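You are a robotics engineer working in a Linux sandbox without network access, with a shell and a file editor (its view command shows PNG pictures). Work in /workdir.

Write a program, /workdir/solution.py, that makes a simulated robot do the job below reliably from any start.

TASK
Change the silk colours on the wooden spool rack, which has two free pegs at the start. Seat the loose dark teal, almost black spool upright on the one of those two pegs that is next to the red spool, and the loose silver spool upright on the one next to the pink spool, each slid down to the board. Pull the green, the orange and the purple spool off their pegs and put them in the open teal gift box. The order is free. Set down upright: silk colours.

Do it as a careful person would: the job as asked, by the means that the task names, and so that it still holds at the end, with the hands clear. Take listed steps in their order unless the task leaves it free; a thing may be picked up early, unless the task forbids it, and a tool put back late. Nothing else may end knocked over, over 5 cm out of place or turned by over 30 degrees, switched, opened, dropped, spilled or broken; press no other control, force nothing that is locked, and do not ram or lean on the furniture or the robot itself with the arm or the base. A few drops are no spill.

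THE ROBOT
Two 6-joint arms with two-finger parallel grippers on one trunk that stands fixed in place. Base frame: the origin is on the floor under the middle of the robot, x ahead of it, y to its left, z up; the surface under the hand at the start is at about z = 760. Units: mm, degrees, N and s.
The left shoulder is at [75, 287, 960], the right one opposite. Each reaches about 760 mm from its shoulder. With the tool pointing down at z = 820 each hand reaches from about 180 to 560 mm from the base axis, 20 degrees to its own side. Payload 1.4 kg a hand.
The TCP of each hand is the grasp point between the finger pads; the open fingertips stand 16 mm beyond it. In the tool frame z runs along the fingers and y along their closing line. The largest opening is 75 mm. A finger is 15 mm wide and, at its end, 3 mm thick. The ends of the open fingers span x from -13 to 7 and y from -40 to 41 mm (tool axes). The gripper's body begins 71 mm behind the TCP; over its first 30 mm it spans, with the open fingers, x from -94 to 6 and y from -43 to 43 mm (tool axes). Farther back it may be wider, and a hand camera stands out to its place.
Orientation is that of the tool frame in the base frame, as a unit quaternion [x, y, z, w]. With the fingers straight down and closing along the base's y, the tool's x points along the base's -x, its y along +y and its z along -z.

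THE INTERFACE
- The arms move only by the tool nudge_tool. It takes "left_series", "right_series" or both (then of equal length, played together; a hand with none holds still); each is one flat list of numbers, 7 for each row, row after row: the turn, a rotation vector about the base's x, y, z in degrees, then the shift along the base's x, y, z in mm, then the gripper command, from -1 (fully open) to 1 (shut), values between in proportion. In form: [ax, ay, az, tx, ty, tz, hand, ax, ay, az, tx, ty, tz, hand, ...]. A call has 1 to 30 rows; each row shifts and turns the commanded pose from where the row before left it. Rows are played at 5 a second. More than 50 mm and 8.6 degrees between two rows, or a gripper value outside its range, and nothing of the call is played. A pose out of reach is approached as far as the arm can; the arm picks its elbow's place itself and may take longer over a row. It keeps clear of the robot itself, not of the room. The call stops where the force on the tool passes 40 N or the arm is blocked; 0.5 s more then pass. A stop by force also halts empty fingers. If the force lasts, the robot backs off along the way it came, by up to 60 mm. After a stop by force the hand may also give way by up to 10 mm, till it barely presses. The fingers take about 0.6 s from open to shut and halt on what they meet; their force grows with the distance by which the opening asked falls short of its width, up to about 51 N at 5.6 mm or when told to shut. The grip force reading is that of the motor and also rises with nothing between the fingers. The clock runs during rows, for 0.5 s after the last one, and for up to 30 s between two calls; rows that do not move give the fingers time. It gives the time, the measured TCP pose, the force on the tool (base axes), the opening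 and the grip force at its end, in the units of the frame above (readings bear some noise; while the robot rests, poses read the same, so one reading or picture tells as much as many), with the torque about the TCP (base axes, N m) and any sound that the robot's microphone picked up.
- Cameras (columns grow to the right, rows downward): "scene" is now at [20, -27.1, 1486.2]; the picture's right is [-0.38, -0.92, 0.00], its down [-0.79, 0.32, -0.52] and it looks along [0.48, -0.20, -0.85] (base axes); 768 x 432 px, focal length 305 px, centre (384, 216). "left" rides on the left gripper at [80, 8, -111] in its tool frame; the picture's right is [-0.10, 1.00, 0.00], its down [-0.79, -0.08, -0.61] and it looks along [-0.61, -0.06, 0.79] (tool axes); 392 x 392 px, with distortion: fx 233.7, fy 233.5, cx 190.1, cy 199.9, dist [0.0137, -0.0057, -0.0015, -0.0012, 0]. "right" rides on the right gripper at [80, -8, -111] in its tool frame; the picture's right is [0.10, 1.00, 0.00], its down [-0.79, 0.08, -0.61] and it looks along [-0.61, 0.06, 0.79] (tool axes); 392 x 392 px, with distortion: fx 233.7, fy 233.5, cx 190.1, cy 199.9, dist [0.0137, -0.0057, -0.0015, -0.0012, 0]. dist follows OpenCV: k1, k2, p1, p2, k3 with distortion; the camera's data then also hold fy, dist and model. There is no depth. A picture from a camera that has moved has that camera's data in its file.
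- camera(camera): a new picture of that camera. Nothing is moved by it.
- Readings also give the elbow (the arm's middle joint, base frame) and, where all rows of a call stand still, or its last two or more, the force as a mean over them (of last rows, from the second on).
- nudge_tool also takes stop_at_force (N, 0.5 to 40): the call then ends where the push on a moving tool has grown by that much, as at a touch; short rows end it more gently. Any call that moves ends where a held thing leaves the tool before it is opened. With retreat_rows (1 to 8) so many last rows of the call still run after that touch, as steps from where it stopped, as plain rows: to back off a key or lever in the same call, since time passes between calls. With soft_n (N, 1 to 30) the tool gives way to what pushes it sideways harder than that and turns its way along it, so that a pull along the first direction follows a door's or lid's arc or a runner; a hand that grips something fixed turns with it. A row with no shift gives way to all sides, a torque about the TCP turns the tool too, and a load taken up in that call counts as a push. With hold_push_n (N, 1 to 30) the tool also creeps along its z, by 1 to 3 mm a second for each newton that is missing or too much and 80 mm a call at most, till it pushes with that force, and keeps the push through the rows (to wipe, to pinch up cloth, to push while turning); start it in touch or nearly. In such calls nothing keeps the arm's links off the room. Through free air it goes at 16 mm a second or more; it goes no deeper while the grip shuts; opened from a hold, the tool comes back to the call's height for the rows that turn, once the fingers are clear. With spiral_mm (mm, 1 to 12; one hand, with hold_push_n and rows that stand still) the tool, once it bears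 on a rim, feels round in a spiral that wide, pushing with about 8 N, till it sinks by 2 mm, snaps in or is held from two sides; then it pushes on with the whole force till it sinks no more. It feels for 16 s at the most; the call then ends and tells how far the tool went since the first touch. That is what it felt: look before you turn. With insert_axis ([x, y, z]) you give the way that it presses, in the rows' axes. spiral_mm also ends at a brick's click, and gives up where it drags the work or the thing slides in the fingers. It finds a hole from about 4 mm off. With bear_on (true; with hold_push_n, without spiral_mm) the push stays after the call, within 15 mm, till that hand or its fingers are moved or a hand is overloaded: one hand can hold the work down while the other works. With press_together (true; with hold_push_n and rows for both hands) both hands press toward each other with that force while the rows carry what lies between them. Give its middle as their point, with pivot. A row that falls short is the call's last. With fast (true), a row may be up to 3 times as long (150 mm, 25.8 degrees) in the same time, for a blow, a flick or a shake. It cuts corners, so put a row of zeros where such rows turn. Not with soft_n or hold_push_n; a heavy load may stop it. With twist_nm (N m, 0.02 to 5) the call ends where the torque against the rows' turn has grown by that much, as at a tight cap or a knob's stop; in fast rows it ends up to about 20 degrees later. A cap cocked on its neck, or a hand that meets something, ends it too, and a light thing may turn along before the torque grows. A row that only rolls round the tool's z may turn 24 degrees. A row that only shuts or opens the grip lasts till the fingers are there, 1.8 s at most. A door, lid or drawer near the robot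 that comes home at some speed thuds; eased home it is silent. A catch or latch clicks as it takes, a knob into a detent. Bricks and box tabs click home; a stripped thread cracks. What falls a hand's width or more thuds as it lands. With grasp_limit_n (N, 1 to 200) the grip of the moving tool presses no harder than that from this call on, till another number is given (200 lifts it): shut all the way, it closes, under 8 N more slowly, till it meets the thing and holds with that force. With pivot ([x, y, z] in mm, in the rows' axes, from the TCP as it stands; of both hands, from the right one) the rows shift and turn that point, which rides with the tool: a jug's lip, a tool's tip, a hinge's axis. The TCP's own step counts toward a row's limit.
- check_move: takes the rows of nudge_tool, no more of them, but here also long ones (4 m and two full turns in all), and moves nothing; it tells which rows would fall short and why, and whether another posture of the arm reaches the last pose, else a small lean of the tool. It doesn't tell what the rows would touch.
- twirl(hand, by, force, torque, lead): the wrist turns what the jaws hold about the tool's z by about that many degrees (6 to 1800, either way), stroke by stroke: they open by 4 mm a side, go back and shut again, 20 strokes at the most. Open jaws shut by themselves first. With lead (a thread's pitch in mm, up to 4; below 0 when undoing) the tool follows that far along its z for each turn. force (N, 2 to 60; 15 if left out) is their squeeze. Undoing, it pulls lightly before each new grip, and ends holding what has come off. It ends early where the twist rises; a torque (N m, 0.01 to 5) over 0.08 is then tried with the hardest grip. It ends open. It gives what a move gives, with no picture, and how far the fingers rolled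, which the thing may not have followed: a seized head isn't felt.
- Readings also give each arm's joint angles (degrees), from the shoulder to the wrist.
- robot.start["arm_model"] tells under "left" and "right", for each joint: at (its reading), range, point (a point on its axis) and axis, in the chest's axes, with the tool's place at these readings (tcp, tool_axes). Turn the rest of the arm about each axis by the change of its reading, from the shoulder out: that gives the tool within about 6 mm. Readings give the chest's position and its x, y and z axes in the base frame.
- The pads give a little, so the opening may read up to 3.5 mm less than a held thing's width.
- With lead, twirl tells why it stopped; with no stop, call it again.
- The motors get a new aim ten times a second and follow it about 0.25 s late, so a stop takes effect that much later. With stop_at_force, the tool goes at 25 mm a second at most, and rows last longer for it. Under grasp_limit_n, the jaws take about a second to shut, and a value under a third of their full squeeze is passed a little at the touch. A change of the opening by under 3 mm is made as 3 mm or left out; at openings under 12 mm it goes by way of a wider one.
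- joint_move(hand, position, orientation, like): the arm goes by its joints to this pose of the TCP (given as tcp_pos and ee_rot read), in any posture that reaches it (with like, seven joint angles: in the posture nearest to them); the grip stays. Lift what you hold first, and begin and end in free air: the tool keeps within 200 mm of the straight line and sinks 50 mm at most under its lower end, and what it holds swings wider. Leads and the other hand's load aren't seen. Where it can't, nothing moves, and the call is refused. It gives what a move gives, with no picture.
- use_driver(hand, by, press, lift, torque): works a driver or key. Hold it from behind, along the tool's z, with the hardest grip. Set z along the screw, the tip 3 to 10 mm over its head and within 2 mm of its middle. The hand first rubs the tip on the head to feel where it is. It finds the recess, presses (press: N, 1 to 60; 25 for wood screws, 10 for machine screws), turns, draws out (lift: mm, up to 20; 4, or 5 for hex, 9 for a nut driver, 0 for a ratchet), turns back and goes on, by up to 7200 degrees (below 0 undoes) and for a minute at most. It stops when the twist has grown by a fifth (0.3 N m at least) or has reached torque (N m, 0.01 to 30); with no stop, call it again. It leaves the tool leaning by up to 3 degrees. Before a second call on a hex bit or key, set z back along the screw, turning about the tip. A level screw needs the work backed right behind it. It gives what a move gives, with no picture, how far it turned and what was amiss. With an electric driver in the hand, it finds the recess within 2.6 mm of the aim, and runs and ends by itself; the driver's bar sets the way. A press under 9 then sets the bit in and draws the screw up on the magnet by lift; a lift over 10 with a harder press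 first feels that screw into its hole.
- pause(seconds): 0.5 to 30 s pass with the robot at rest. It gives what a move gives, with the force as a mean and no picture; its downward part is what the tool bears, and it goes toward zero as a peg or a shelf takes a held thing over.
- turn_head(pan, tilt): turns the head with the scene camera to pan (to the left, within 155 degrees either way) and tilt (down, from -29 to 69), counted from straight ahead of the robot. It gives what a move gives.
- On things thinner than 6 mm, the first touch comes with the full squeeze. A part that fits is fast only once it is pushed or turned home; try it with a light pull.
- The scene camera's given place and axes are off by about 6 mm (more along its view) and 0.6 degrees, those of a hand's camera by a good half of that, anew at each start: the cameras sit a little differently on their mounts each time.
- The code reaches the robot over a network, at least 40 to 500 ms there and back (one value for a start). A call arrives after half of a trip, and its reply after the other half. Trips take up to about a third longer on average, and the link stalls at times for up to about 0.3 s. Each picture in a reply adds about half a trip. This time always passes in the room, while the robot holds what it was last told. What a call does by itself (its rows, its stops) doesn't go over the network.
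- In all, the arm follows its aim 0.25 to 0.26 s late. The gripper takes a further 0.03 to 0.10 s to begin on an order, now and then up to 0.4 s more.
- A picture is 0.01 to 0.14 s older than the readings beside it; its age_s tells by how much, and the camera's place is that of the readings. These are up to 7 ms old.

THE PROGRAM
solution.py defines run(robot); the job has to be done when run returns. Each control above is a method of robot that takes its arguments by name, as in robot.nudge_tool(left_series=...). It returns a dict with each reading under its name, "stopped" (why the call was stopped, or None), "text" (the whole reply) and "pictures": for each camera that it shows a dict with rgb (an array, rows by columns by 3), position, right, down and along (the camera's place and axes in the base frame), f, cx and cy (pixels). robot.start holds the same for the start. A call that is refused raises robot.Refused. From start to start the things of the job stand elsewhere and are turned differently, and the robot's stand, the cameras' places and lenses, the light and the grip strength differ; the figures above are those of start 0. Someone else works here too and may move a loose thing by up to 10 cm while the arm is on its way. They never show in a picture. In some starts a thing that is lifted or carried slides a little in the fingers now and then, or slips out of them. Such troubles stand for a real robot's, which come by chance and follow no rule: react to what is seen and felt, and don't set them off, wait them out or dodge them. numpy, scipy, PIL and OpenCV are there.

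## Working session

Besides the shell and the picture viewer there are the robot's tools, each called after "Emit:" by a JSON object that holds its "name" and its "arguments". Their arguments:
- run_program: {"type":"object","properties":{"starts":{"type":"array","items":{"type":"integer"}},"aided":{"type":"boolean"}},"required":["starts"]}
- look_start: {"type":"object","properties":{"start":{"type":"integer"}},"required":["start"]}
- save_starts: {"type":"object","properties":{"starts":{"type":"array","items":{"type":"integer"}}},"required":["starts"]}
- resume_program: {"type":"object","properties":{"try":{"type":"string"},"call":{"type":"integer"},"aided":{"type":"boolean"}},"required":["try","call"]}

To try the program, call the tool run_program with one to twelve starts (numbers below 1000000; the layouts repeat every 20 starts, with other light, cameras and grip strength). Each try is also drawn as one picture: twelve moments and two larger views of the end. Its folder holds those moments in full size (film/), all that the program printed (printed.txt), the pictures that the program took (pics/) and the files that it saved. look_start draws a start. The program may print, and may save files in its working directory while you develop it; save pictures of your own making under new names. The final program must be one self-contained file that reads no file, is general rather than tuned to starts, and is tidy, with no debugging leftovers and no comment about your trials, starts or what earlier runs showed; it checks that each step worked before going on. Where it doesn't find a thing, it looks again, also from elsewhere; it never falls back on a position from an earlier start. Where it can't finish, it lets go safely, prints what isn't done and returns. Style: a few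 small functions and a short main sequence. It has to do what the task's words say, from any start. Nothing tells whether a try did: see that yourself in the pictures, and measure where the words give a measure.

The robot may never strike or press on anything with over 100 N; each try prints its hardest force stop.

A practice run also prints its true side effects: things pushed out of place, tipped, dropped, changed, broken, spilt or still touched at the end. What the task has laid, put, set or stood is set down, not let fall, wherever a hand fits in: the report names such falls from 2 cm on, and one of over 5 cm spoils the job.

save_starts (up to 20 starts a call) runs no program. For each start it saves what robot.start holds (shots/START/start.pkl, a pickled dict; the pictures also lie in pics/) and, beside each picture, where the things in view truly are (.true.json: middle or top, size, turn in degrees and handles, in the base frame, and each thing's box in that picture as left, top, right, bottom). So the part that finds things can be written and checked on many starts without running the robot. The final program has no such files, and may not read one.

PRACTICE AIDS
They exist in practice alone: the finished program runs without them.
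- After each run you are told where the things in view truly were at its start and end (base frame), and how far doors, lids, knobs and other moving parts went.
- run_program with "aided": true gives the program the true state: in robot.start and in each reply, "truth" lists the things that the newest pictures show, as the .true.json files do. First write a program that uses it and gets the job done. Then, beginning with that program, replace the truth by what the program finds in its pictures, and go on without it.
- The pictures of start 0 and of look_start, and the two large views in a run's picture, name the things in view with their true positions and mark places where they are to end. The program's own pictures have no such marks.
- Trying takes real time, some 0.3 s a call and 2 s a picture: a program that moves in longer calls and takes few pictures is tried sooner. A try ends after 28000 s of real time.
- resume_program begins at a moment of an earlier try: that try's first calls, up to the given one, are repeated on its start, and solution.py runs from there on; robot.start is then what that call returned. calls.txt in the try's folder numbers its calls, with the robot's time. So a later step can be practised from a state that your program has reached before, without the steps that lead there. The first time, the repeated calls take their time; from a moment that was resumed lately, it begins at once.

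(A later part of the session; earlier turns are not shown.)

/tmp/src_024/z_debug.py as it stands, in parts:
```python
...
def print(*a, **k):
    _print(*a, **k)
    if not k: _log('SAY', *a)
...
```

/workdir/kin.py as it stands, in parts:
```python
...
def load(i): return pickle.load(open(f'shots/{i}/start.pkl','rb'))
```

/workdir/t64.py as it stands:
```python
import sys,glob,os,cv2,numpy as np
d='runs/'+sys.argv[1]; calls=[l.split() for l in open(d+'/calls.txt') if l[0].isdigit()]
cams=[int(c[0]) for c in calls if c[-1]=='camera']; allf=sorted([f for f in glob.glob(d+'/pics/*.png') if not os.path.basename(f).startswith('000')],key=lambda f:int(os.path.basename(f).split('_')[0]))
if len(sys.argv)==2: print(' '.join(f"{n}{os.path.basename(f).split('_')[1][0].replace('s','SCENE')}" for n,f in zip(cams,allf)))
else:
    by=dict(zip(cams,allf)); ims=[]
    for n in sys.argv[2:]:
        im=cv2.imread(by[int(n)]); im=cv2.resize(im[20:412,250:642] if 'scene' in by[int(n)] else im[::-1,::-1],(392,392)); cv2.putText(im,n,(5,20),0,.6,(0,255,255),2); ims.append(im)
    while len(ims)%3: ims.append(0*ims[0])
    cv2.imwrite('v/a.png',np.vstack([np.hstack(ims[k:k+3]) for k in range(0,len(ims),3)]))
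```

```bash
cd /workdir && sed -n 755,1097p solution.py
```

```text
TIGHT = -2.0  # the least room that the hand makes do with
EASY_REACH, FAR_REACH = 590, 615  # distances of the box from an arm's base


class Bench:
    """The arms and all that is known about the things in front of them."""

    def __init__(self, robot):
        self.robot, self.arms = robot, [Arm(robot, "left"), Arm(robot, "right")]
        self.board = self.box = self.box_home = self.bare = None
        self.pegs, self.spools, self.site_of, self.stale = [], {}, {}, True

    def things(self, but=None):
        """All things, except those that stand where but does."""
        things = [self.board, self.box, *self.pegs, *self.spools.values()]
        return [t for t in things if not but or np.linalg.norm(t.pos - but.pos) > 9]

    def holder(self, name):
        return next((arm for arm in self.arms if arm.held and arm.held_name == name), None)

    def box_arm(self):
        return min(self.arms, key=lambda arm: arm.distance(self.box.pos))

    def goal(self, name):
        return self.box if name in GIFTS else self.pegs[self.site_of[name]]

    def done(self, name):
        if name in GIFTS:
            return self.box is not None and self.spools.get(name) in self.box.contents
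        return name in self.spools and np.linalg.norm(self.spools[name].pos - self.goal(name).pos) < 7

    # Looking

    def survey(self):
        """Free the hands and find everything anew with the head camera, from other head poses if need be."""
        for arm in self.arms:
            if arm.opening < 15:
                arm.held = None
            if arm.grip == 1 and not arm.held:
                arm.set_opening(arm.opening + 12)
            arm.park()
        for pan, tilt in HEAD_POSES:
            self.robot.turn_head(pan=pan, tilt=tilt)
            picture = self.robot.camera(camera="scene")["pictures"]["scene"]
            view = View(picture).place(*camera_pose(picture), np.zeros((6, 6)))
            try:
                self.survey_rack(view)
                self.survey_table(view)
            except Trouble as trouble:
                print("Looking again, since", trouble)
                continue
            self.stale = False
            if all(name in self.spools or self.holder(name) for name in (*SEATS, *GIFTS)):
                return
        if self.stale:
            raise Trouble("the rack and the box were not found")

    def survey_rack(self, view):
        board = find_block(view, Board)
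        align(board, self.board or board, 2)
        if not self.board or np.abs(board.cloud() - self.board.cloud()).max() > 8:
            self.board, self.pegs = Board(board.pos, board.rot), [Peg(pos) for pos in board.world(SITES)]
            for arm in self.arms:
                arm.forget()
        spools = spools_on(self.board)
        view.place(view.pos, view.rot, np.diag([6, 6, 8, 0.01, 0.01, 0.01]) ** 2)
        fits = view.match([self.board] + spools)
        view.cov[:] = 0
        wood = sample(view.rgb, view.project(self.board.cloud()[1::2]))
        view.rgb *= np.float32(LIT_WOOD / np.percentile(wood, 75, axis=0))
        colours = np.array([thread_colour(view, spool) for spool in spools])
        ground = np.minimum(unlike(colours, COLOURS["wood"], 1), unlike(colours, table_colour(view, self.board), 0))
        emptiness = 1.1 - np.array([fits.get(spool, 0) for spool in spools]) - ground.clip(0, 0.7)
        self.site_of = self.site_of or name_sites(colours, emptiness)
        names = {site: name for name, site in self.site_of.items()}
        racked = {names.get(k, k): spool for k, spool in enumerate(spools)
                  if emptiness[k] < 0 and not self.holder(names.get(k))}
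        self.spools = racked | {name: self.spools[name] for name in GIFTS if self.done(name)}

    def survey_table(self, view):
        box = find_block(view, Box)
        self.box = self.box or box
        align(box, self.box, 4)
        self.box.move_to(box.pos, box.rot)
        self.box.cov = np.diag([4, 4, 0, 0, 0, 0.03, 0]) ** 2
        for thing in (self.board, box, *self.spools.values()):
            view.cover(thing.cloud(), 1)
        for name in (*SEATS, *GIFTS):
            if name not in self.spools and not self.holder(name) and (spool := find_spool(view, name, self.board.pos)):
                spool.cov = np.diag([3, 3, 0, 0, 0, 0, 0.6]) ** 2
                self.spools[name] = spool
        self.bare = free_table(view, self.board, box)

    def check(self, arm, target=None):
        """Look with the hand camera and make sure that the things, above all the target, are where they should be."""
        fits = arm.look(self.things())
        if np.median(list(fits.values()) or 1) < SEEN:
            arm.forget()
            raise Trouble("the hand camera shows something else than expected")
        if fits.get(target, 1) < SEEN - 0.1:
            raise Trouble(f"the {type(target).__name__.lower()} is not where it should be")
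        return fits

    def overlook(self, arm, thing):
        """Check with the hand camera from where it sees the thing from above."""
        heading, reach = arm.bearing(thing.pos), min(arm.distance(thing.pos) - 105, 530)
        arm.rise()
        arm.move_near(np.r_[arm.points[0, :2], 0] + ring(reach, 950, heading)[0], leaning(heading, np.radians(30)))
        return self.check(arm, thing)

    def call_in(self, arm):
        """Park the other arm, and let this one take its bearings from the rack as it comes in."""
        for other in self.arms:
            if other is not arm:
                other.park()
        if arm.parked or not arm.oriented:
            self.overlook(arm, self.board)

    def inspect_box(self):
        """The names of the spools in the box that are seen to stand upright."""
        self.call_in(self.box_arm())
        for spool in self.box.contents:
            spool.cov = np.diag([3, 3, 0, 0, 0, 0, 0.2]) ** 2
        fits = self.overlook(self.box_arm(), self.box)
        return [name for name in GIFTS if self.done(name) and fits.get(self.spools[name], 1) > SEEN]

    # Handling

    def approach(self, arm, aim, target, heights, last_tries=3):
        """Come down on the pose aim(), which follows the estimates, lining up above each of these heights."""
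        pos, rot = aim()
        arm.rise()
        arm.settle(np.r_[pos[:2], TRAVEL], rot, within=4)
        for stage, height in enumerate(heights):
            for _ in range(3 if stage < 2 else 1):
                self.check(arm, target)
                pos, rot = aim()
                miss = np.linalg.norm((pos - arm.pose()[0])[:2])
                arm.settle(np.r_[pos[:2], min(arm.pose()[0][2], TRAVEL)], rot, within=1.2)
                if miss < 3:
                    break
            arm.glide(pos + height * UP, rot, 14)
            arm.settle(pos + height * UP, rot, within=1.2, tries=3 if height else last_tries)

    def take(self, arm, name, grasp, heading):
        spool = self.spools[name]
        self.call_in(arm)
        arm.set_opening(2 * spool.radius + TAKE_PLAY)
        self.approach(arm, lambda: tool_pose(grasp, spool.pos, heading), spool, (25 + SPOOL_HEIGHT / 2, 25, 0))
        self.check(arm, spool)
        arm.set_opening(0, grasp_limit_n=GRIP)
        if abs(arm.opening - 2 * spool.radius) > 5:
            raise Trouble(f"the fingers missed the {name} spool")
        pos, rot = arm.pose()
        foot = spool.pos + ring(HELD_OFFSET * np.arccos(-rot[2, 2]), 0, heading)[0]
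        held = Spool((foot - pos) @ rot * [1, 0, 1], rot.T @ turn(heading * UP))
        held.radius, arm.held, arm.held_name, arm.as_gripped = spool.radius, held, name, (held.pos, held.rot)
        del self.spools[name]
        arm.glide(pos + 55 * UP, rot, 11)
        arm.rise()

    def put(self, arm, base, foot, heading):
        """Stand the held spool on foot, which belongs to base: a peg, the box or, for the table, the board."""
        name, spot, target = arm.held_name, base.local(foot), self.box if base is self.box else None
        heights = {Peg: (72, 56, 25, 0), Box: (80, 45, 18, 0), Board: (40, 12, 0)}[type(base)]
        self.approach(arm, lambda: tool_pose(arm.held, base.world(spot) - UP, heading), target, heights, last_tries=1)
        pos, rot = arm.pose()
        spool = Spool(np.r_[(pos + rot @ arm.held.pos)[:2], foot[2]], doubt=[2, 2, 0, 0, 0, 0, 0.2])
        spool.radius, arm.held, self.spools[name] = arm.held.radius, None, spool
        arm.set_opening(arm.opening + RELEASE_PLAY)
        self.box.contents += [spool] * (base is self.box)
        arm.glide(pos + 33 * UP, rot, 11)
        arm.rise()
        self.check(arm, spool)

    def slide_box(self, arm, shift):
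        """Pinch a wall of the box, slide it over the table and see where it got to."""
        self.call_in(arm)
        space, grip, facing = best_pinch(self.box, arm, shift, self.things())
        if space < TIGHT:
            raise Trouble("the box cannot be held")
        arm.set_opening(PINCH_OPENING)
        self.approach(arm, lambda: (self.box.world(grip), self.box.rot @ facing), self.box, (48, 24, 0))
        arm.set_opening(0, grasp_limit_n=GRIP)
        if not WALL / 4 < arm.opening < 2 * WALL:
            raise Trouble("the fingers missed the wall of the box")
        pos, rot = arm.pose()
        for share in [*np.linspace(0, 1, int(np.linalg.norm(shift) / 15) + 2)[1:], 1]:
            arm.move(pos + share * shift, rot, speed=4)
        arm.set_opening(PINCH_OPENING - 10)
        arm.glide(pos + shift + 33 * UP, rot, 11)
        self.survey()

    def let_go(self, arm):
        """Stand whatever is still held on the table, if need be by touch, and take the hand away."""
        if arm.held:
            with suppress(Trouble):
                self.call_in(arm)
            pos, rot = tool_pose(arm.held, *best_spot(arm, arm.held, self.table_spots(), TAKE_PLAY, self.things())[1:])
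            arm.rise()
            arm.move(np.r_[pos[:2], TRAVEL], rot)
            with suppress(Trouble):
                arm.glide(pos - 3 * UP, rot, 14)
            arm.held = None
        if arm.grip == 1:
            arm.set_opening(arm.opening + 12)
        arm.park()

    # Deciding

    def spot_for(self, name, arm, grasp, things):
        """Room, foot and heading for the spool at its goal."""
        if name in GIFTS:
            return best_spot_in(self.box, arm, grasp, things, len(GIFTS) - len(self.box.contents) - 1)
        peg = self.goal(name)
        return best_spot(arm, grasp, peg.pos[None], RELEASE_PLAY + 5, [t for t in things if t is not peg])

    def table_spots(self):
        """Free places near the rack at which a spool can change hands."""
        feet = self.board.world(grid(np.arange(-150, 151, 30), [-130, -110, 110, 130], [0]))
        return feet[(read_map(self.bare, feet) > 30) & (np.min([t.gap(feet + 10 * UP) for t in self.things()], 0) > 45)]

    def pick_up(self, name):
        """Take the spool so that it can go to its goal, or else give the table spots at which to grasp it anew."""
        if name not in self.spools:
            raise Trouble(f"the {name} spool is not to be seen")
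        spool, things = self.spools[name], self.things(but=self.spools[name])
        depth = 10 if name in GIFTS else 18
        grasps = {(arm, tilt): grasp_at(tilt, depth, spool.radius) for arm in self.arms for tilt in TILTS}
        takes = {way: best_spot(way[0], grasp, spool.pos[None], TAKE_PLAY, things) for way, grasp in grasps.items()}
        puts = {way: self.spot_for(name, way[0], grasp, things)[0] for way, grasp in grasps.items()}
        onward, relay = easiest(puts), None
        if puts[onward] < TIGHT:
            raise Trouble(f"there is no room for the {name} spool")
        rooms = {way: min(takes[way][0] - 1, puts[way]) for way in grasps}
        if max(rooms.values()) < min(1, puts[onward] - 1):
            relay = self.table_spots()
            relay = relay[rate_spots(onward[0], grasps[onward], relay, TAKE_PLAY, things)[1].max(0) > 5]
            rooms = {way: min(takes[way][0], best_spot(way[0], grasp, relay, TAKE_PLAY, things)[0])
                     for way, grasp in grasps.items()}
        way = easiest(rooms)
        if rooms[way] < TIGHT:
            raise Trouble(f"the {name} spool is out of reach")
        self.take(way[0], name, grasps[way], takes[way][2])
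        return relay

    def deliver(self, name):
        """Bring the spool to its goal, by way of the table if no one grasp serves both ends."""
        for _ in range(3):
            if self.done(name):
                return
            for arm in self.arms:
                if not arm.oriented:
                    self.call_in(arm)
            if name in GIFTS and not self.holder(name):
                self.fetch_box()
            relay = None if self.holder(name) else self.pick_up(name)
            arm = self.holder(name)
            self.call_in(arm)
            space, *place = self.spot_for(name, arm, arm.held, self.things())
            if relay is None and space > TIGHT:
                self.put(arm, self.goal(name), *place)
            else:
                feet = self.table_spots() if relay is None else relay
                self.put(arm, self.board, *best_spot(arm, arm.held, feet, TAKE_PLAY, self.things())[1:])
        if not self.done(name):
            raise Trouble(f"the {name} spool did not get to its place")

    def fetch_box(self):
        """Slide a far box over the bare table, by as little as will do, to where an arm can stand spools in it."""
        arm = self.box_arm()
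        if arm.distance(self.box.pos) < FAR_REACH:
            return
        shifts = grid(*[np.arange(-180, 181, 8)] * 2, [0])
        shifts = shifts[arm.distance(self.box.pos + shifts) < arm.distance(self.box.pos) - 15]
        costs = np.linalg.norm(shifts, axis=1) + 4 * np.maximum(arm.distance(self.box.pos + shifts), EASY_REACH)
        others = [t for t in self.things() if t not in (self.box, *self.box.contents)]
        gaps = [min(t.gap(self.box.cloud()).min() - 1, 12) for t in others]
        for shift in shifts[costs.argsort()]:
            swept = np.vstack([self.box.cloud() + share * shift for share in (0.2, 0.4, 0.7, 1)])
            if read_map(self.bare, swept).min() > 0 and all(t.gap(swept).min() > gap for t, gap in zip(others, gaps)):
                self.box_home = self.box.pos if self.box_home is None else self.box_home
                return self.slide_box(arm, shift)

    def box_astray(self):
        return self.box_home is not None and bool(np.linalg.norm(self.box_home - self.box.pos) > 35)

    def return_box(self):
        """Slide the box back to about where it stood."""
        if self.box_astray():
            way = self.box_home - self.box.pos
            self.slide_box(self.box_arm(), way - 18 * unit(way))
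        if self.box_astray():
            raise Trouble("the box did not get back to its place")


def easiest(rooms):
    """Of the ways (arm, tilt) with room enough, the one whose camera looks down best."""
    return max(rooms, key=lambda way: min(rooms[way], 6) - 3 * abs(way[1] - 0.25))


def name_sites(colours, emptiness):
    """The sites of the spools that the task names, and the free sites that the loose ones go to."""
    names, free = [*SEATS.values(), *GIFTS], np.flatnonzero(emptiness > 0)
    cost = np.array([unlike(colours, COLOURS[name]) for name in names])
    rows, sites = linear_sum_assignment(cost)
    if len(free) != len(SEATS) or cost[rows, sites].max() > 0.6:
        raise Trouble("the spools on the rack are not clear")
    site_of = dict(zip(names, sites))
    apart = [np.linalg.norm(SITES[free] - SITES[site_of[neighbour]], axis=1) for neighbour in SEATS.values()]
    return site_of | dict(zip(SEATS, free[linear_sum_assignment(apart)[1]]))


def persist(bench, step, *arguments):
    """Do a step, looking at everything anew after each trouble."""
    for _ in range(4):
        try:
            if bench.stale:
                bench.survey()
            return step(*arguments)
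        except (Trouble, bench.robot.Refused) as trouble:
            print("Starting afresh, since", trouble)
            bench.stale = True


def run(robot):
    bench, names = Bench(robot), (*SEATS, *GIFTS)
    for _ in range(3):
        for name in names:
            persist(bench, bench.deliver, name)
            if arm := bench.holder(name):
                persist(bench, bench.let_go, arm)
        persist(bench, bench.survey)
        if all(map(bench.done, names)):
            break
    persist(bench, bench.return_box)
    placed = [*filter(bench.done, SEATS), *(persist(bench, bench.inspect_box) or [])]
    for arm in bench.arms:
        with suppress(Trouble, robot.Refused):
            bench.let_go(arm)
    undone = [f"standing the {name} spool in its place" for name in names if name not in placed]
    undone += ["putting the box back"] * bench.box_astray()
    print("Not done: " + ", ".join(undone) if undone else "All five spools are in their places.")
```

```bash
cd /workdir && python3 t64.py 026_start219 325 335 338 375 378 380 && cat runs/026_start219/printed.txt && ls runs/026_start219 runs/026_start219/film
```

```text
Not done: standing the purple spool in its place
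runs/026_start219:
calls.txt
film
film.png
pics
printed.txt
solution.py

runs/026_start219/film:
00_0s.png
01_31s.png
02_67s.png
03_91s.png
04_130s.png
05_161s.png
06_225s.png
07_279s.png
08_405s.png
09_514s.png
10_675s.png
11_696s.png
```

View /workdir/v/a.png

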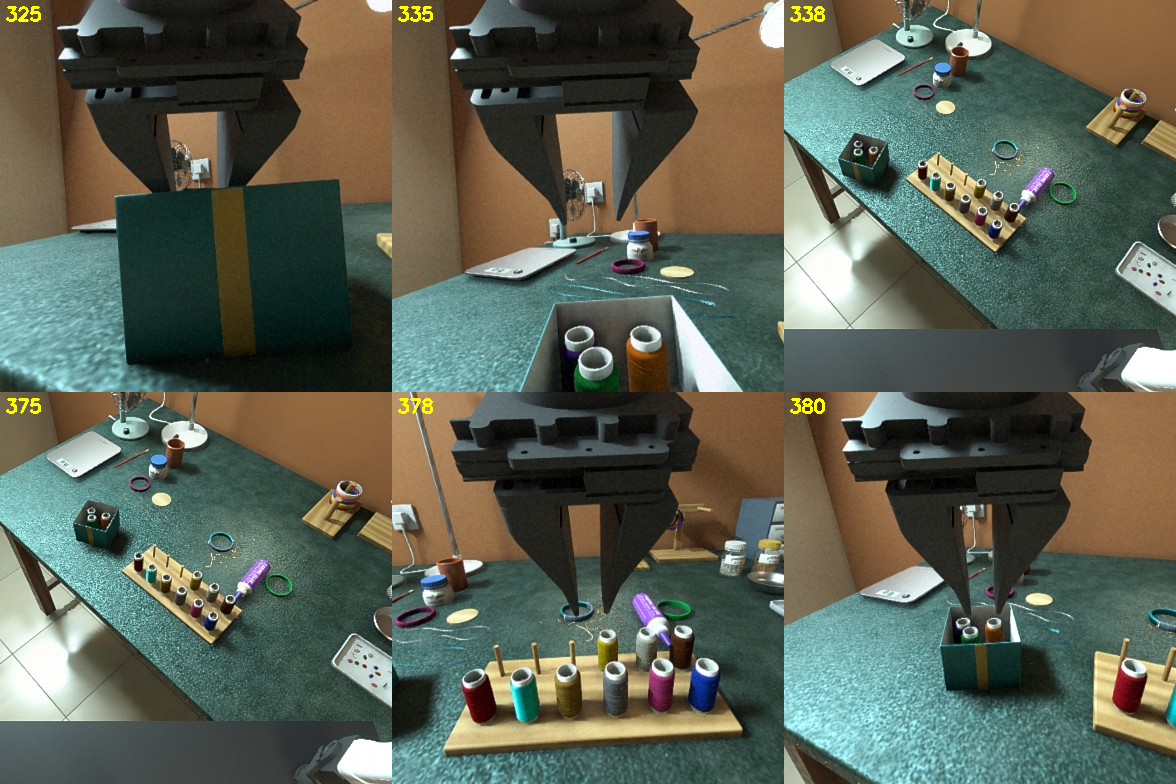

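View /workdir/runs/026_start219/film.png

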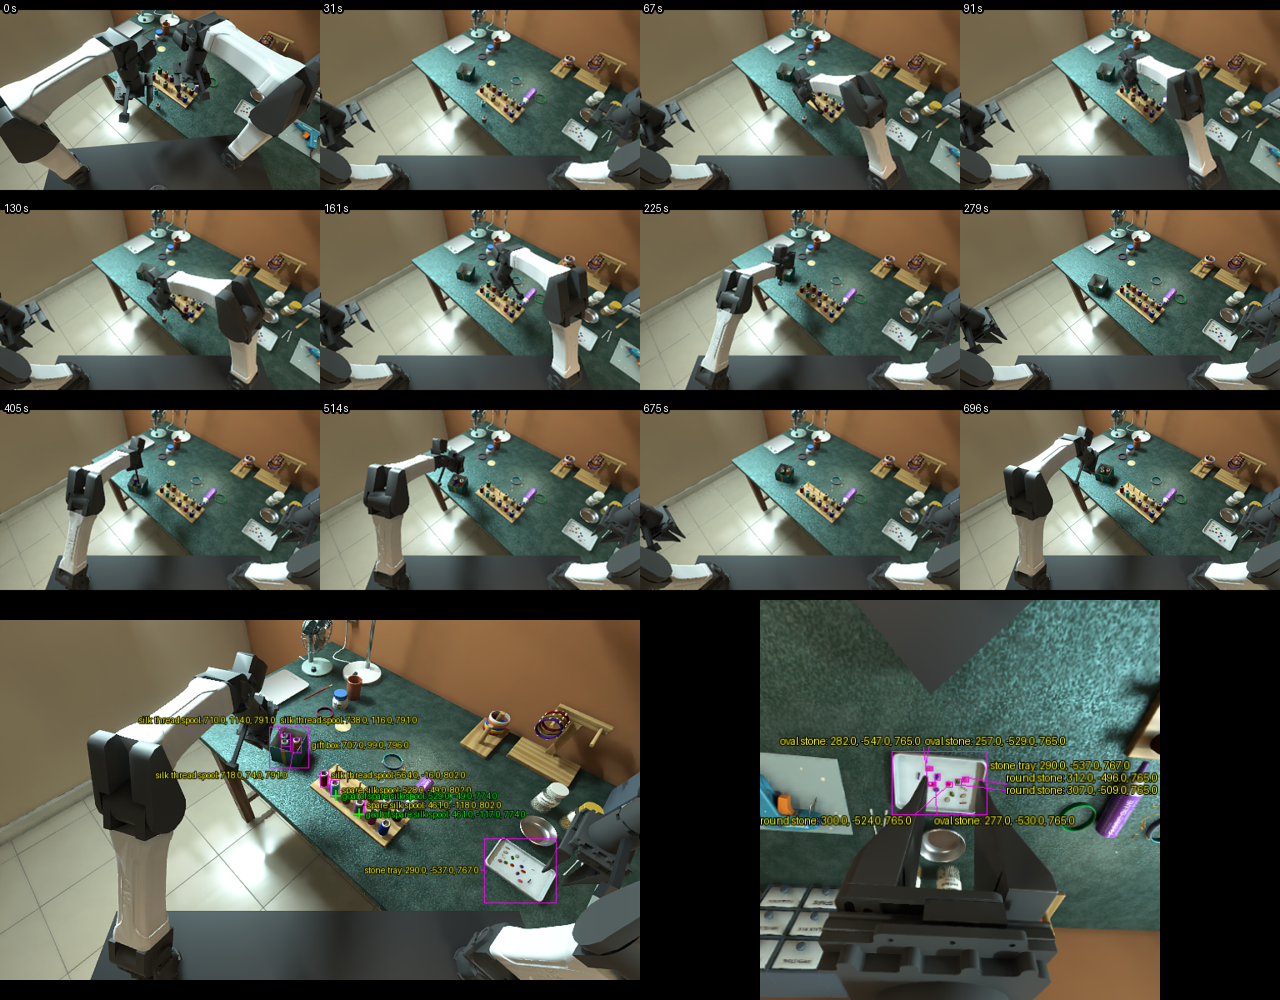

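```bash
cd /workdir && sed -n 1,26p solution.py; sed -n 540,560p solution.py; ls shots | head -50; ls start0/pics
```

```text
"""Change the silk colours on the spool rack.

The head camera finds the rack, the spools and the box. Each hand camera then matches their outlines
to correct both their places and the arm's own joint readings. Lengths are mm, angles radians.
"""
from contextlib import suppress
from functools import cached_property

import cv2
import numpy as np
from scipy.linalg import block_diag
from scipy.ndimage import gaussian_filter1d
from scipy.optimize import linear_sum_assignment
from scipy.spatial.transform import Rotation

UP = np.array([0.0, 0.0, 1.0])
ALL_ROUND = np.arange(12) * np.pi / 6
TABLE = 760.0
TRAVEL = 915.0  # height of the tool at which a held spool clears everything
BOARD = np.array([300.0, 125.0, 14.0])
SITES = np.array([[x, y, BOARD[2]] for y in (-31, 31) for x in range(-120, 121, 48)])
PEG_RADIUS, PEG_HEIGHT = 3.0, 48.0
SPOOL_HEIGHT, CORE_RADIUS, COLLAR, SHOULDER = 57.0, 10.1, 5.0, 4.0
BOX, WALL, FLOOR = np.array([97.0, 97.0, 73.0]), 2.0, 3.0


        fits = view.match(things, search=True)
        self.error, self.cov, self.oriented = self.error + view.error, view.cov, True
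        return fits


# Finding things with the head camera.

CELL = 3.0
AREA = np.arange(150, 850, CELL), np.arange(-650, 650, CELL)
LIT_WOOD = np.array([200, 184, 133])
COLOURS = {"red": (49, 4, 3), "pink": (60, 15, 28), "green": (6, 32, 4), "orange": (65, 23, 1), "purple": (28, 6, 31),
           "teal": (4, 56, 48), "silver": (36, 33, 28), "wood": (112, 93, 60)}  # in shade, where lit wood is LIT_WOOD


def unlike(rgb, other, brightness=0.5):
    """How much two colours differ; their brightness counts only in part."""
    ratio = np.log(np.add(rgb, 10.0) / np.add(other, 10.0))
    return np.linalg.norm(ratio - (1 - brightness) * ratio.mean(-1, keepdims=True), axis=-1)


def from_above(view, image, height):
0
1
10
11
12
13
14
15
16
17
18
19
2
3
4
5
6
7
8
9
000_left.json
000_left.png
000_right.json
000_right.png
000_scene.json
000_scene.png
```

```bash
cd /workdir && ls shots/0 shots/0/pics; python3 - <<'E'
import json,glob
for f in sorted(glob.glob('shots/0/pics/*.true.json')+glob.glob('shots/0/*.true.json')):
    d=json.load(open(f)); print(f)
    items=d if isinstance(d,list) else d.get('things',d)
    for t in items:
        s=json.dumps(t)
        if 'spool' in s or 'box' in s[:60]: print('  ',s[:420])
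E
```

```text
shots/0:
pics
start.pkl

shots/0/pics:
000_left.json
000_left.png
000_left.true.json
000_right.json
000_right.png
000_right.true.json
000_scene.json
000_scene.png
000_scene.true.json
shots/0/pics/000_left.true.json
   {"name": "spare silk spool", "centre": [424.0, -12.0, 788.0], "size": [25.0, 25.0, 57.0], "yaw": -22.0, "tilt": 0, "foot_top_z": [760.0, 817.0], "box": [137, 180, 150, 207]}
   {"name": "spare silk spool", "centre": [330.0, -61.0, 788.0], "size": [26.0, 26.0, 57.0], "yaw": 162.0, "tilt": 0, "foot_top_z": [760.0, 817.0], "box": [84, 137, 109, 164]}
   {"name": "silk thread spool", "centre": [505.0, -162.0, 802.0], "size": [25.0, 25.0, 57.0], "yaw": -119.0, "tilt": 0, "foot_top_z": [774.0, 831.0], "box": [67, 225, 81, 246]}
   {"name": "gift box", "centre": [623.0, 47.0, 796.0], "size": [98.0, 98.0, 73.0], "yaw": -36.0, "tilt": 0, "foot_top_z": [760.0, 833.0], "box": [159, 230, 219, 291]}
   {"name": "silk thread spool", "centre": [573.0, -94.0, 802.0], "size": [27.0, 27.0, 57.0], "yaw": 147.0, "tilt": 0, "foot_top_z": [774.0, 831.0]}
   {"name": "silk thread spool", "centre": [535.0, -129.0, 802.0], "size": [28.0, 28.0, 57.0], "yaw": -166.0, "tilt": 0, "foot_top_z": [774.0, 831.0]}
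   {"name": "silk thread spool", "centre": [358.0, -218.0, 802.0], "size": [26.0, 26.0, 57.0], "yaw": 100.0, "tilt": 0, "foot_top_z": [774.0, 831.0], "box": [-12, 166, 23, 196]}
   {"name": "silk thread spool", "centre": [392.0, -189.0, 802.0], "size": [25.0, 25.0, 57.0], "yaw": 53.0, "tilt": 0, "foot_top_z": [774.0, 831.0], "box": [20, 181, 49, 210]}
   {"name": "silk thread spool", "centre": [402.0, -264.0, 802.0], "size": [28.0, 28.0, 57.0], "yaw": 22.0, "tilt": 0, "foot_top_z": [774.0, 831.0], "box": [-14, 192, 13, 220]}
   {"name": "silk thread spool", "centre": [435.0, -231.0, 802.0], "size": [27.0, 27.0, 57.0], "yaw": -25.0, "tilt": 0, "foot_top_z": [774.0, 831.0], "box": [10, 206, 38, 231]}
   {"name": "silk thread spool", "centre": [462.0, -118.0, 802.0], "size": [27.0, 27.0, 57.0], "yaw": -41.0, "tilt": 0, "foot_top_z": [774.0, 831.0], "box": [79, 206, 101, 231]}
   {"name": "silk thread spool", "centre": [470.0, -194.0, 802.0], "size": [26.0, 26.0, 57.0], "yaw": -72.0, "tilt": 0, "foot_top_z": [774.0, 831.0], "box": [41, 214, 65, 242]}
   {"name": "spool rack", "centre": [465.0, -157.0, 791.0], "size": [300.0, 125.0, 62.0], "yaw": -135.0, "tilt": 0, "foot_top_z": [760.0, 822.0], "box": [-14, 146, 157, 244]}
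shots/0/pics/000_right.true.json
   {"name": "spare silk spool", "centre": [424.0, -12.0, 788.0], "size": [25.0, 25.0, 57.0], "yaw": -22.0, "tilt": 0, "foot_top_z": [760.0, 817.0], "box": [252, 166, 272, 191]}
   {"name": "spare silk spool", "centre": [330.0, -61.0, 788.0], "size": [26.0, 26.0, 57.0], "yaw": 162.0, "tilt": 0, "foot_top_z": [760.0, 817.0], "box": [241, 114, 264, 143]}
   {"name": "silk thread spool", "centre": [505.0, -162.0, 802.0], "size": [25.0, 25.0, 57.0], "yaw": -119.0, "tilt": 0, "foot_top_z": [774.0, 831.0], "box": [170, 197, 184, 225]}
   {"name": "gift box", "centre": [623.0, 47.0, 796.0], "size": [98.0, 98.0, 73.0], "yaw": -36.0, "tilt": 0, "foot_top_z": [760.0, 833.0], "box": [228, 227, 248, 272]}
   {"name": "silk thread spool", "centre": [573.0, -94.0, 802.0], "size": [27.0, 27.0, 57.0], "yaw": 147.0, "tilt": 0, "foot_top_z": [774.0, 831.0], "box": [199, 222, 212, 248]}
   {"name": "silk thread spool", "centre": [535.0, -129.0, 802.0], "size": [28.0, 28.0, 57.0], "yaw": -166.0, "tilt": 0, "foot_top_z": [774.0, 831.0], "box": [185, 209, 199, 235]}
   {"name": "silk thread spool", "centre": [358.0, -218.0, 802.0], "size": [26.0, 26.0, 57.0], "yaw": 100.0, "tilt": 0, "foot_top_z": [774.0, 831.0], "box": [139, 123, 159, 153]}
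   {"name": "silk thread spool", "centre": [392.0, -189.0, 802.0], "size": [25.0, 25.0, 57.0], "yaw": 53.0, "tilt": 0, "foot_top_z": [774.0, 831.0], "box": [159, 145, 176, 174]}
   {"name": "silk thread spool", "centre": [402.0, -264.0, 802.0], "size": [28.0, 28.0, 57.0], "yaw": 22.0, "tilt": 0, "foot_top_z": [774.0, 831.0], "box": [109, 146, 132, 176]}
   {"name": "silk thread spool", "centre": [435.0, -231.0, 802.0], "size": [27.0, 27.0, 57.0], "yaw": -25.0, "tilt": 0, "foot_top_z": [774.0, 831.0], "box": [134, 164, 150, 193]}
   {"name": "silk thread spool", "centre": [462.0, -118.0, 802.0], "size": [27.0, 27.0, 57.0], "yaw": -41.0, "tilt": 0, "foot_top_z": [774.0, 831.0], "box": [195, 182, 212, 210]}
   {"name": "silk thread spool", "centre": [470.0, -194.0, 802.0], "size": [26.0, 26.0, 57.0], "yaw": -72.0, "tilt": 0, "foot_top_z": [774.0, 831.0], "box": [154, 182, 169, 210]}
   {"name": "spool rack", "centre": [465.0, -157.0, 791.0], "size": [300.0, 125.0, 62.0], "yaw": -135.0, "tilt": 0, "foot_top_z": [760.0, 822.0], "box": [98, 101, 247, 235]}
shots/0/pics/000_scene.true.json
   {"name": "spare silk spool", "centre": [424.0, -12.0, 788.0], "size": [25.0, 25.0, 57.0], "yaw": -22.0, "tilt": 0, "foot_top_z": [760.0, 817.0], "box": [313, 229, 326, 246]}
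   {"name": "spare silk spool", "centre": [330.0, -61.0, 788.0], "size": [26.0, 26.0, 57.0], "yaw": 162.0, "tilt": 0, "foot_top_z": [760.0, 817.0], "box": [343, 253, 355, 270]}
   {"name": "silk thread spool", "centre": [505.0, -162.0, 802.0], "size": [25.0, 25.0, 57.0], "yaw": -119.0, "tilt": 0, "foot_top_z": [774.0, 831.0], "box": [357, 184, 367, 202]}
   {"name": "gift box", "centre": [623.0, 47.0, 796.0], "size": [98.0, 98.0, 73.0], "yaw": -36.0, "tilt": 0, "foot_top_z": [760.0, 833.0], "box": [251, 163, 304, 210]}
   {"name": "silk thread spool", "centre": [573.0, -94.0, 802.0], "size": [27.0, 27.0, 57.0], "yaw": 147.0, "tilt": 0, "foot_top_z": [774.0, 831.0], "box": [325, 173, 337, 191]}
   {"name": "silk thread spool", "centre": [535.0, -129.0, 802.0], "size": [28.0, 28.0, 57.0], "yaw": -166.0, "tilt": 0, "foot_top_z": [774.0, 831.0], "box": [341, 179, 353, 197]}
   {"name": "silk thread spool", "centre": [358.0, -218.0, 802.0], "size": [26.0, 26.0, 57.0], "yaw": 100.0, "tilt": 0, "foot_top_z": [774.0, 831.0], "box": [397, 219, 408, 237]}
   {"name": "silk thread spool", "centre": [392.0, -189.0, 802.0], "size": [25.0, 25.0, 57.0], "yaw": 53.0, "tilt": 0, "foot_top_z": [774.0, 831.0], "box": [382, 213, 391, 230]}
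   {"name": "silk thread spool", "centre": [402.0, -264.0, 802.0], "size": [28.0, 28.0, 57.0], "yaw": 22.0, "tilt": 0, "foot_top_z": [774.0, 831.0], "box": [405, 200, 416, 218]}
   {"name": "silk thread spool", "centre": [435.0, -231.0, 802.0], "size": [27.0, 27.0, 57.0], "yaw": -25.0, "tilt": 0, "foot_top_z": [774.0, 831.0], "box": [390, 196, 400, 213]}
   {"name": "silk thread spool", "centre": [462.0, -118.0, 802.0], "size": [27.0, 27.0, 57.0], "yaw": -41.0, "tilt": 0, "foot_top_z": [774.0, 831.0], "box": [347, 201, 358, 218]}
   {"name": "silk thread spool", "centre": [470.0, -194.0, 802.0], "size": [26.0, 26.0, 57.0], "yaw": -72.0, "tilt": 0, "foot_top_z": [774.0, 831.0]}
   {"name": "spool rack", "centre": [465.0, -157.0, 791.0], "size": [300.0, 125.0, 62.0], "yaw": -135.0, "tilt": 0, "foot_top_z": [760.0, 822.0], "box": [309, 178, 423, 248]}
```

View /workdir/start0/pics/000_scene.png

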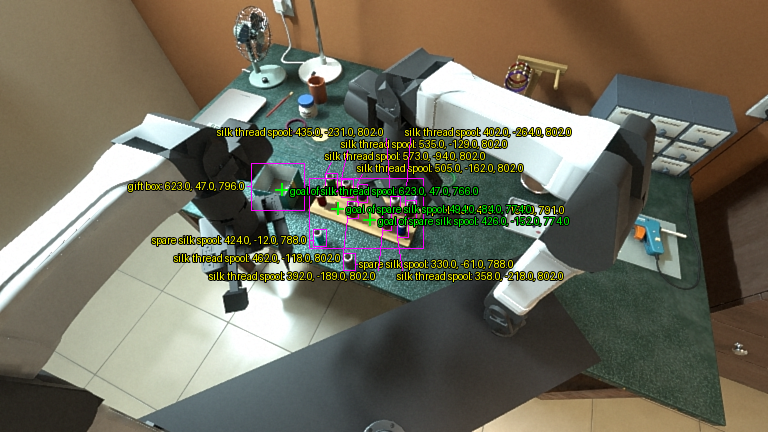

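```bash
cd /workdir && python3 - <<'E'
import json,cv2,numpy as np
rows=[]
for half in (range(0,10),range(10,20)):
  for which in (0,1):
    ims=[]
    for s in half:
        best=None
        for cam in ('right','left','scene'):
            d=json.load(open(f'shots/{s}/pics/000_{cam}.true.json')); items=d if isinstance(d,list) else d.get('things',d)
            sp=[t for t in items if t['name']=='spare silk spool']
            if len(sp)==2 and 'box' in sp[which]:
                l,t,r,b=sp[which]['box']; im=cv2.imread(f'shots/{s}/pics/000_{cam}.png'); cx,cy=(l+r)//2,(t+b)//2
                if 20<cx<im.shape[1]-20 and 20<cy<im.shape[0]-20:
                    c=im[cy-20:cy+20,cx-20:cx+20]; c=c if cam=='scene' else c[::-1,::-1]
                    best=cv2.resize(c,(120,120),interpolation=cv2.INTER_CUBIC); break
        best=np.zeros((120,120,3),np.uint8) if best is None else best
        cv2.putText(best,f"{s}:{'AB'[which]}",(2,12),0,.4,(0,255,255),1); ims.append(best)
    rows.append(np.hstack(ims))
cv2.imwrite('v/spares.png',np.vstack(rows))
E
```

```text
(no output)
```

View /workdir/v/spares.png

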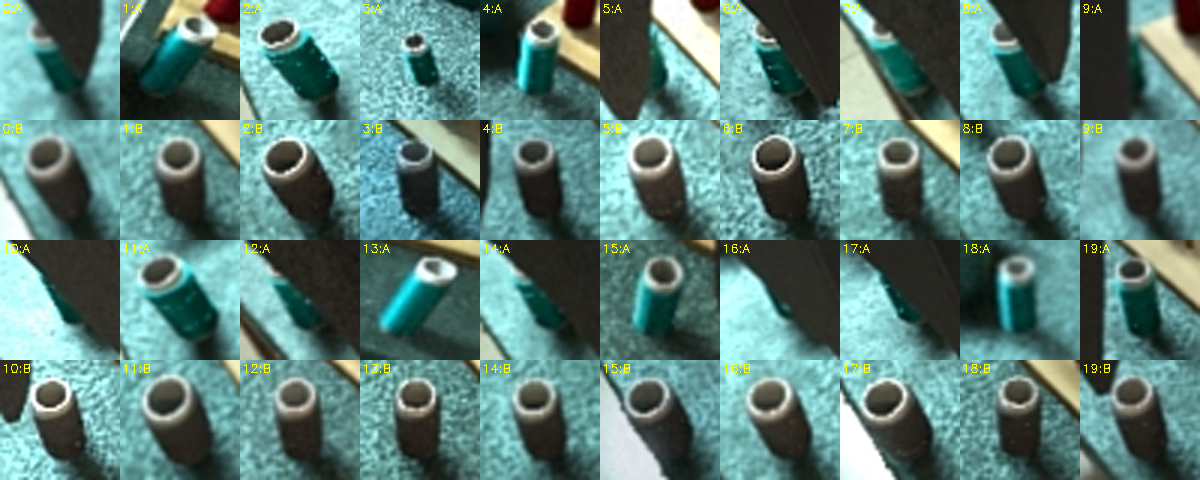

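```bash
cd /workdir && cat runs/026_start215/printed.txt; python3 t64.py 026_start215; cat build.sh; ls src; cat mkreplay.py | head -60
```

```text
Starting afresh, since the spool is not where it should be
All five spools are in their places.
4SCENE 7l 10r 14l 17l 19l 24l 28l 31l 41l 45l 51l 57l 66l 69r 72r 78r 81r 86r 96r 98r 101r 105r 111r 121r 125l 128l 133l 140l 147l 150l 160l 162l 168l 175l 185l 194l 197l 208l 212l 216l 226l 228l 231l 237l 246l 255l 258l 264l 270l 276l 286l 288l 291l 295l 302l 311l 314SCENE 316SCENE 319l 321l
#!/bin/bash
cd /workdir; cat src/[a-g]_*.py > final.py
if [ "$1" = final ]; then cp final.py solution.py; else cat final.py src/z_debug.py > solution.py; fi
python3 -m py_compile solution.py && wc -l final.py
a_base.py
b_things.py
c_vision.py
d_arm.py
e_survey.py
f_plan.py
g_task.py
z_debug.py
# solution.py that replays recorded calls of a run:  mkreplay.py RUN from to
exec(open('dev.py').read())
import sys
st,LOG,PLAY=pickle.load(open(f'runs/{sys.argv[1]}/log.pkl','rb')); a0,b0=int(sys.argv[2]),int(sys.argv[3]); calls=[]
ops={int(l[1:].split(']')[0]):float(l.split()[2]) for l in open(f'runs/{sys.argv[1]}/out.txt') if ' opening ' in l}
for n,side,c0,j0,cmds,j1,f in PLAY:
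    if a0<n<=b0:
        a=Arm(Rb(st),side); pos,rot,_=a.forward(np.vstack([c0,cmds])); grip=1-ops[max(k for k in ops if k<=n)]/37.5
        calls.append((n,side,np.c_[np.degrees(turn_between(rot[:-1],rot[1:])),np.diff(pos,axis=0),np.full(len(cmds),grip)].ravel().round(4).tolist()))
open('solution.py','w').write(f"CALLS={calls!r}\n"+'''
def run(robot):
    for n,side,rows in CALLS:
        r=robot.nudge_tool(**{side+'_series':rows}); t=robot.camera(camera='scene')['truth']
        box=[x for x in t if x['name']=='gift box'][0]['centre']
        print(n,r[side+'_opening'],box[:2],[(x['centre'],x.get('tilt',0)) for x in t if 'silk' in x['name'] and abs(x['centre'][0]-box[0])+abs(x['centre'][1]-box[1])<70])
''')
```

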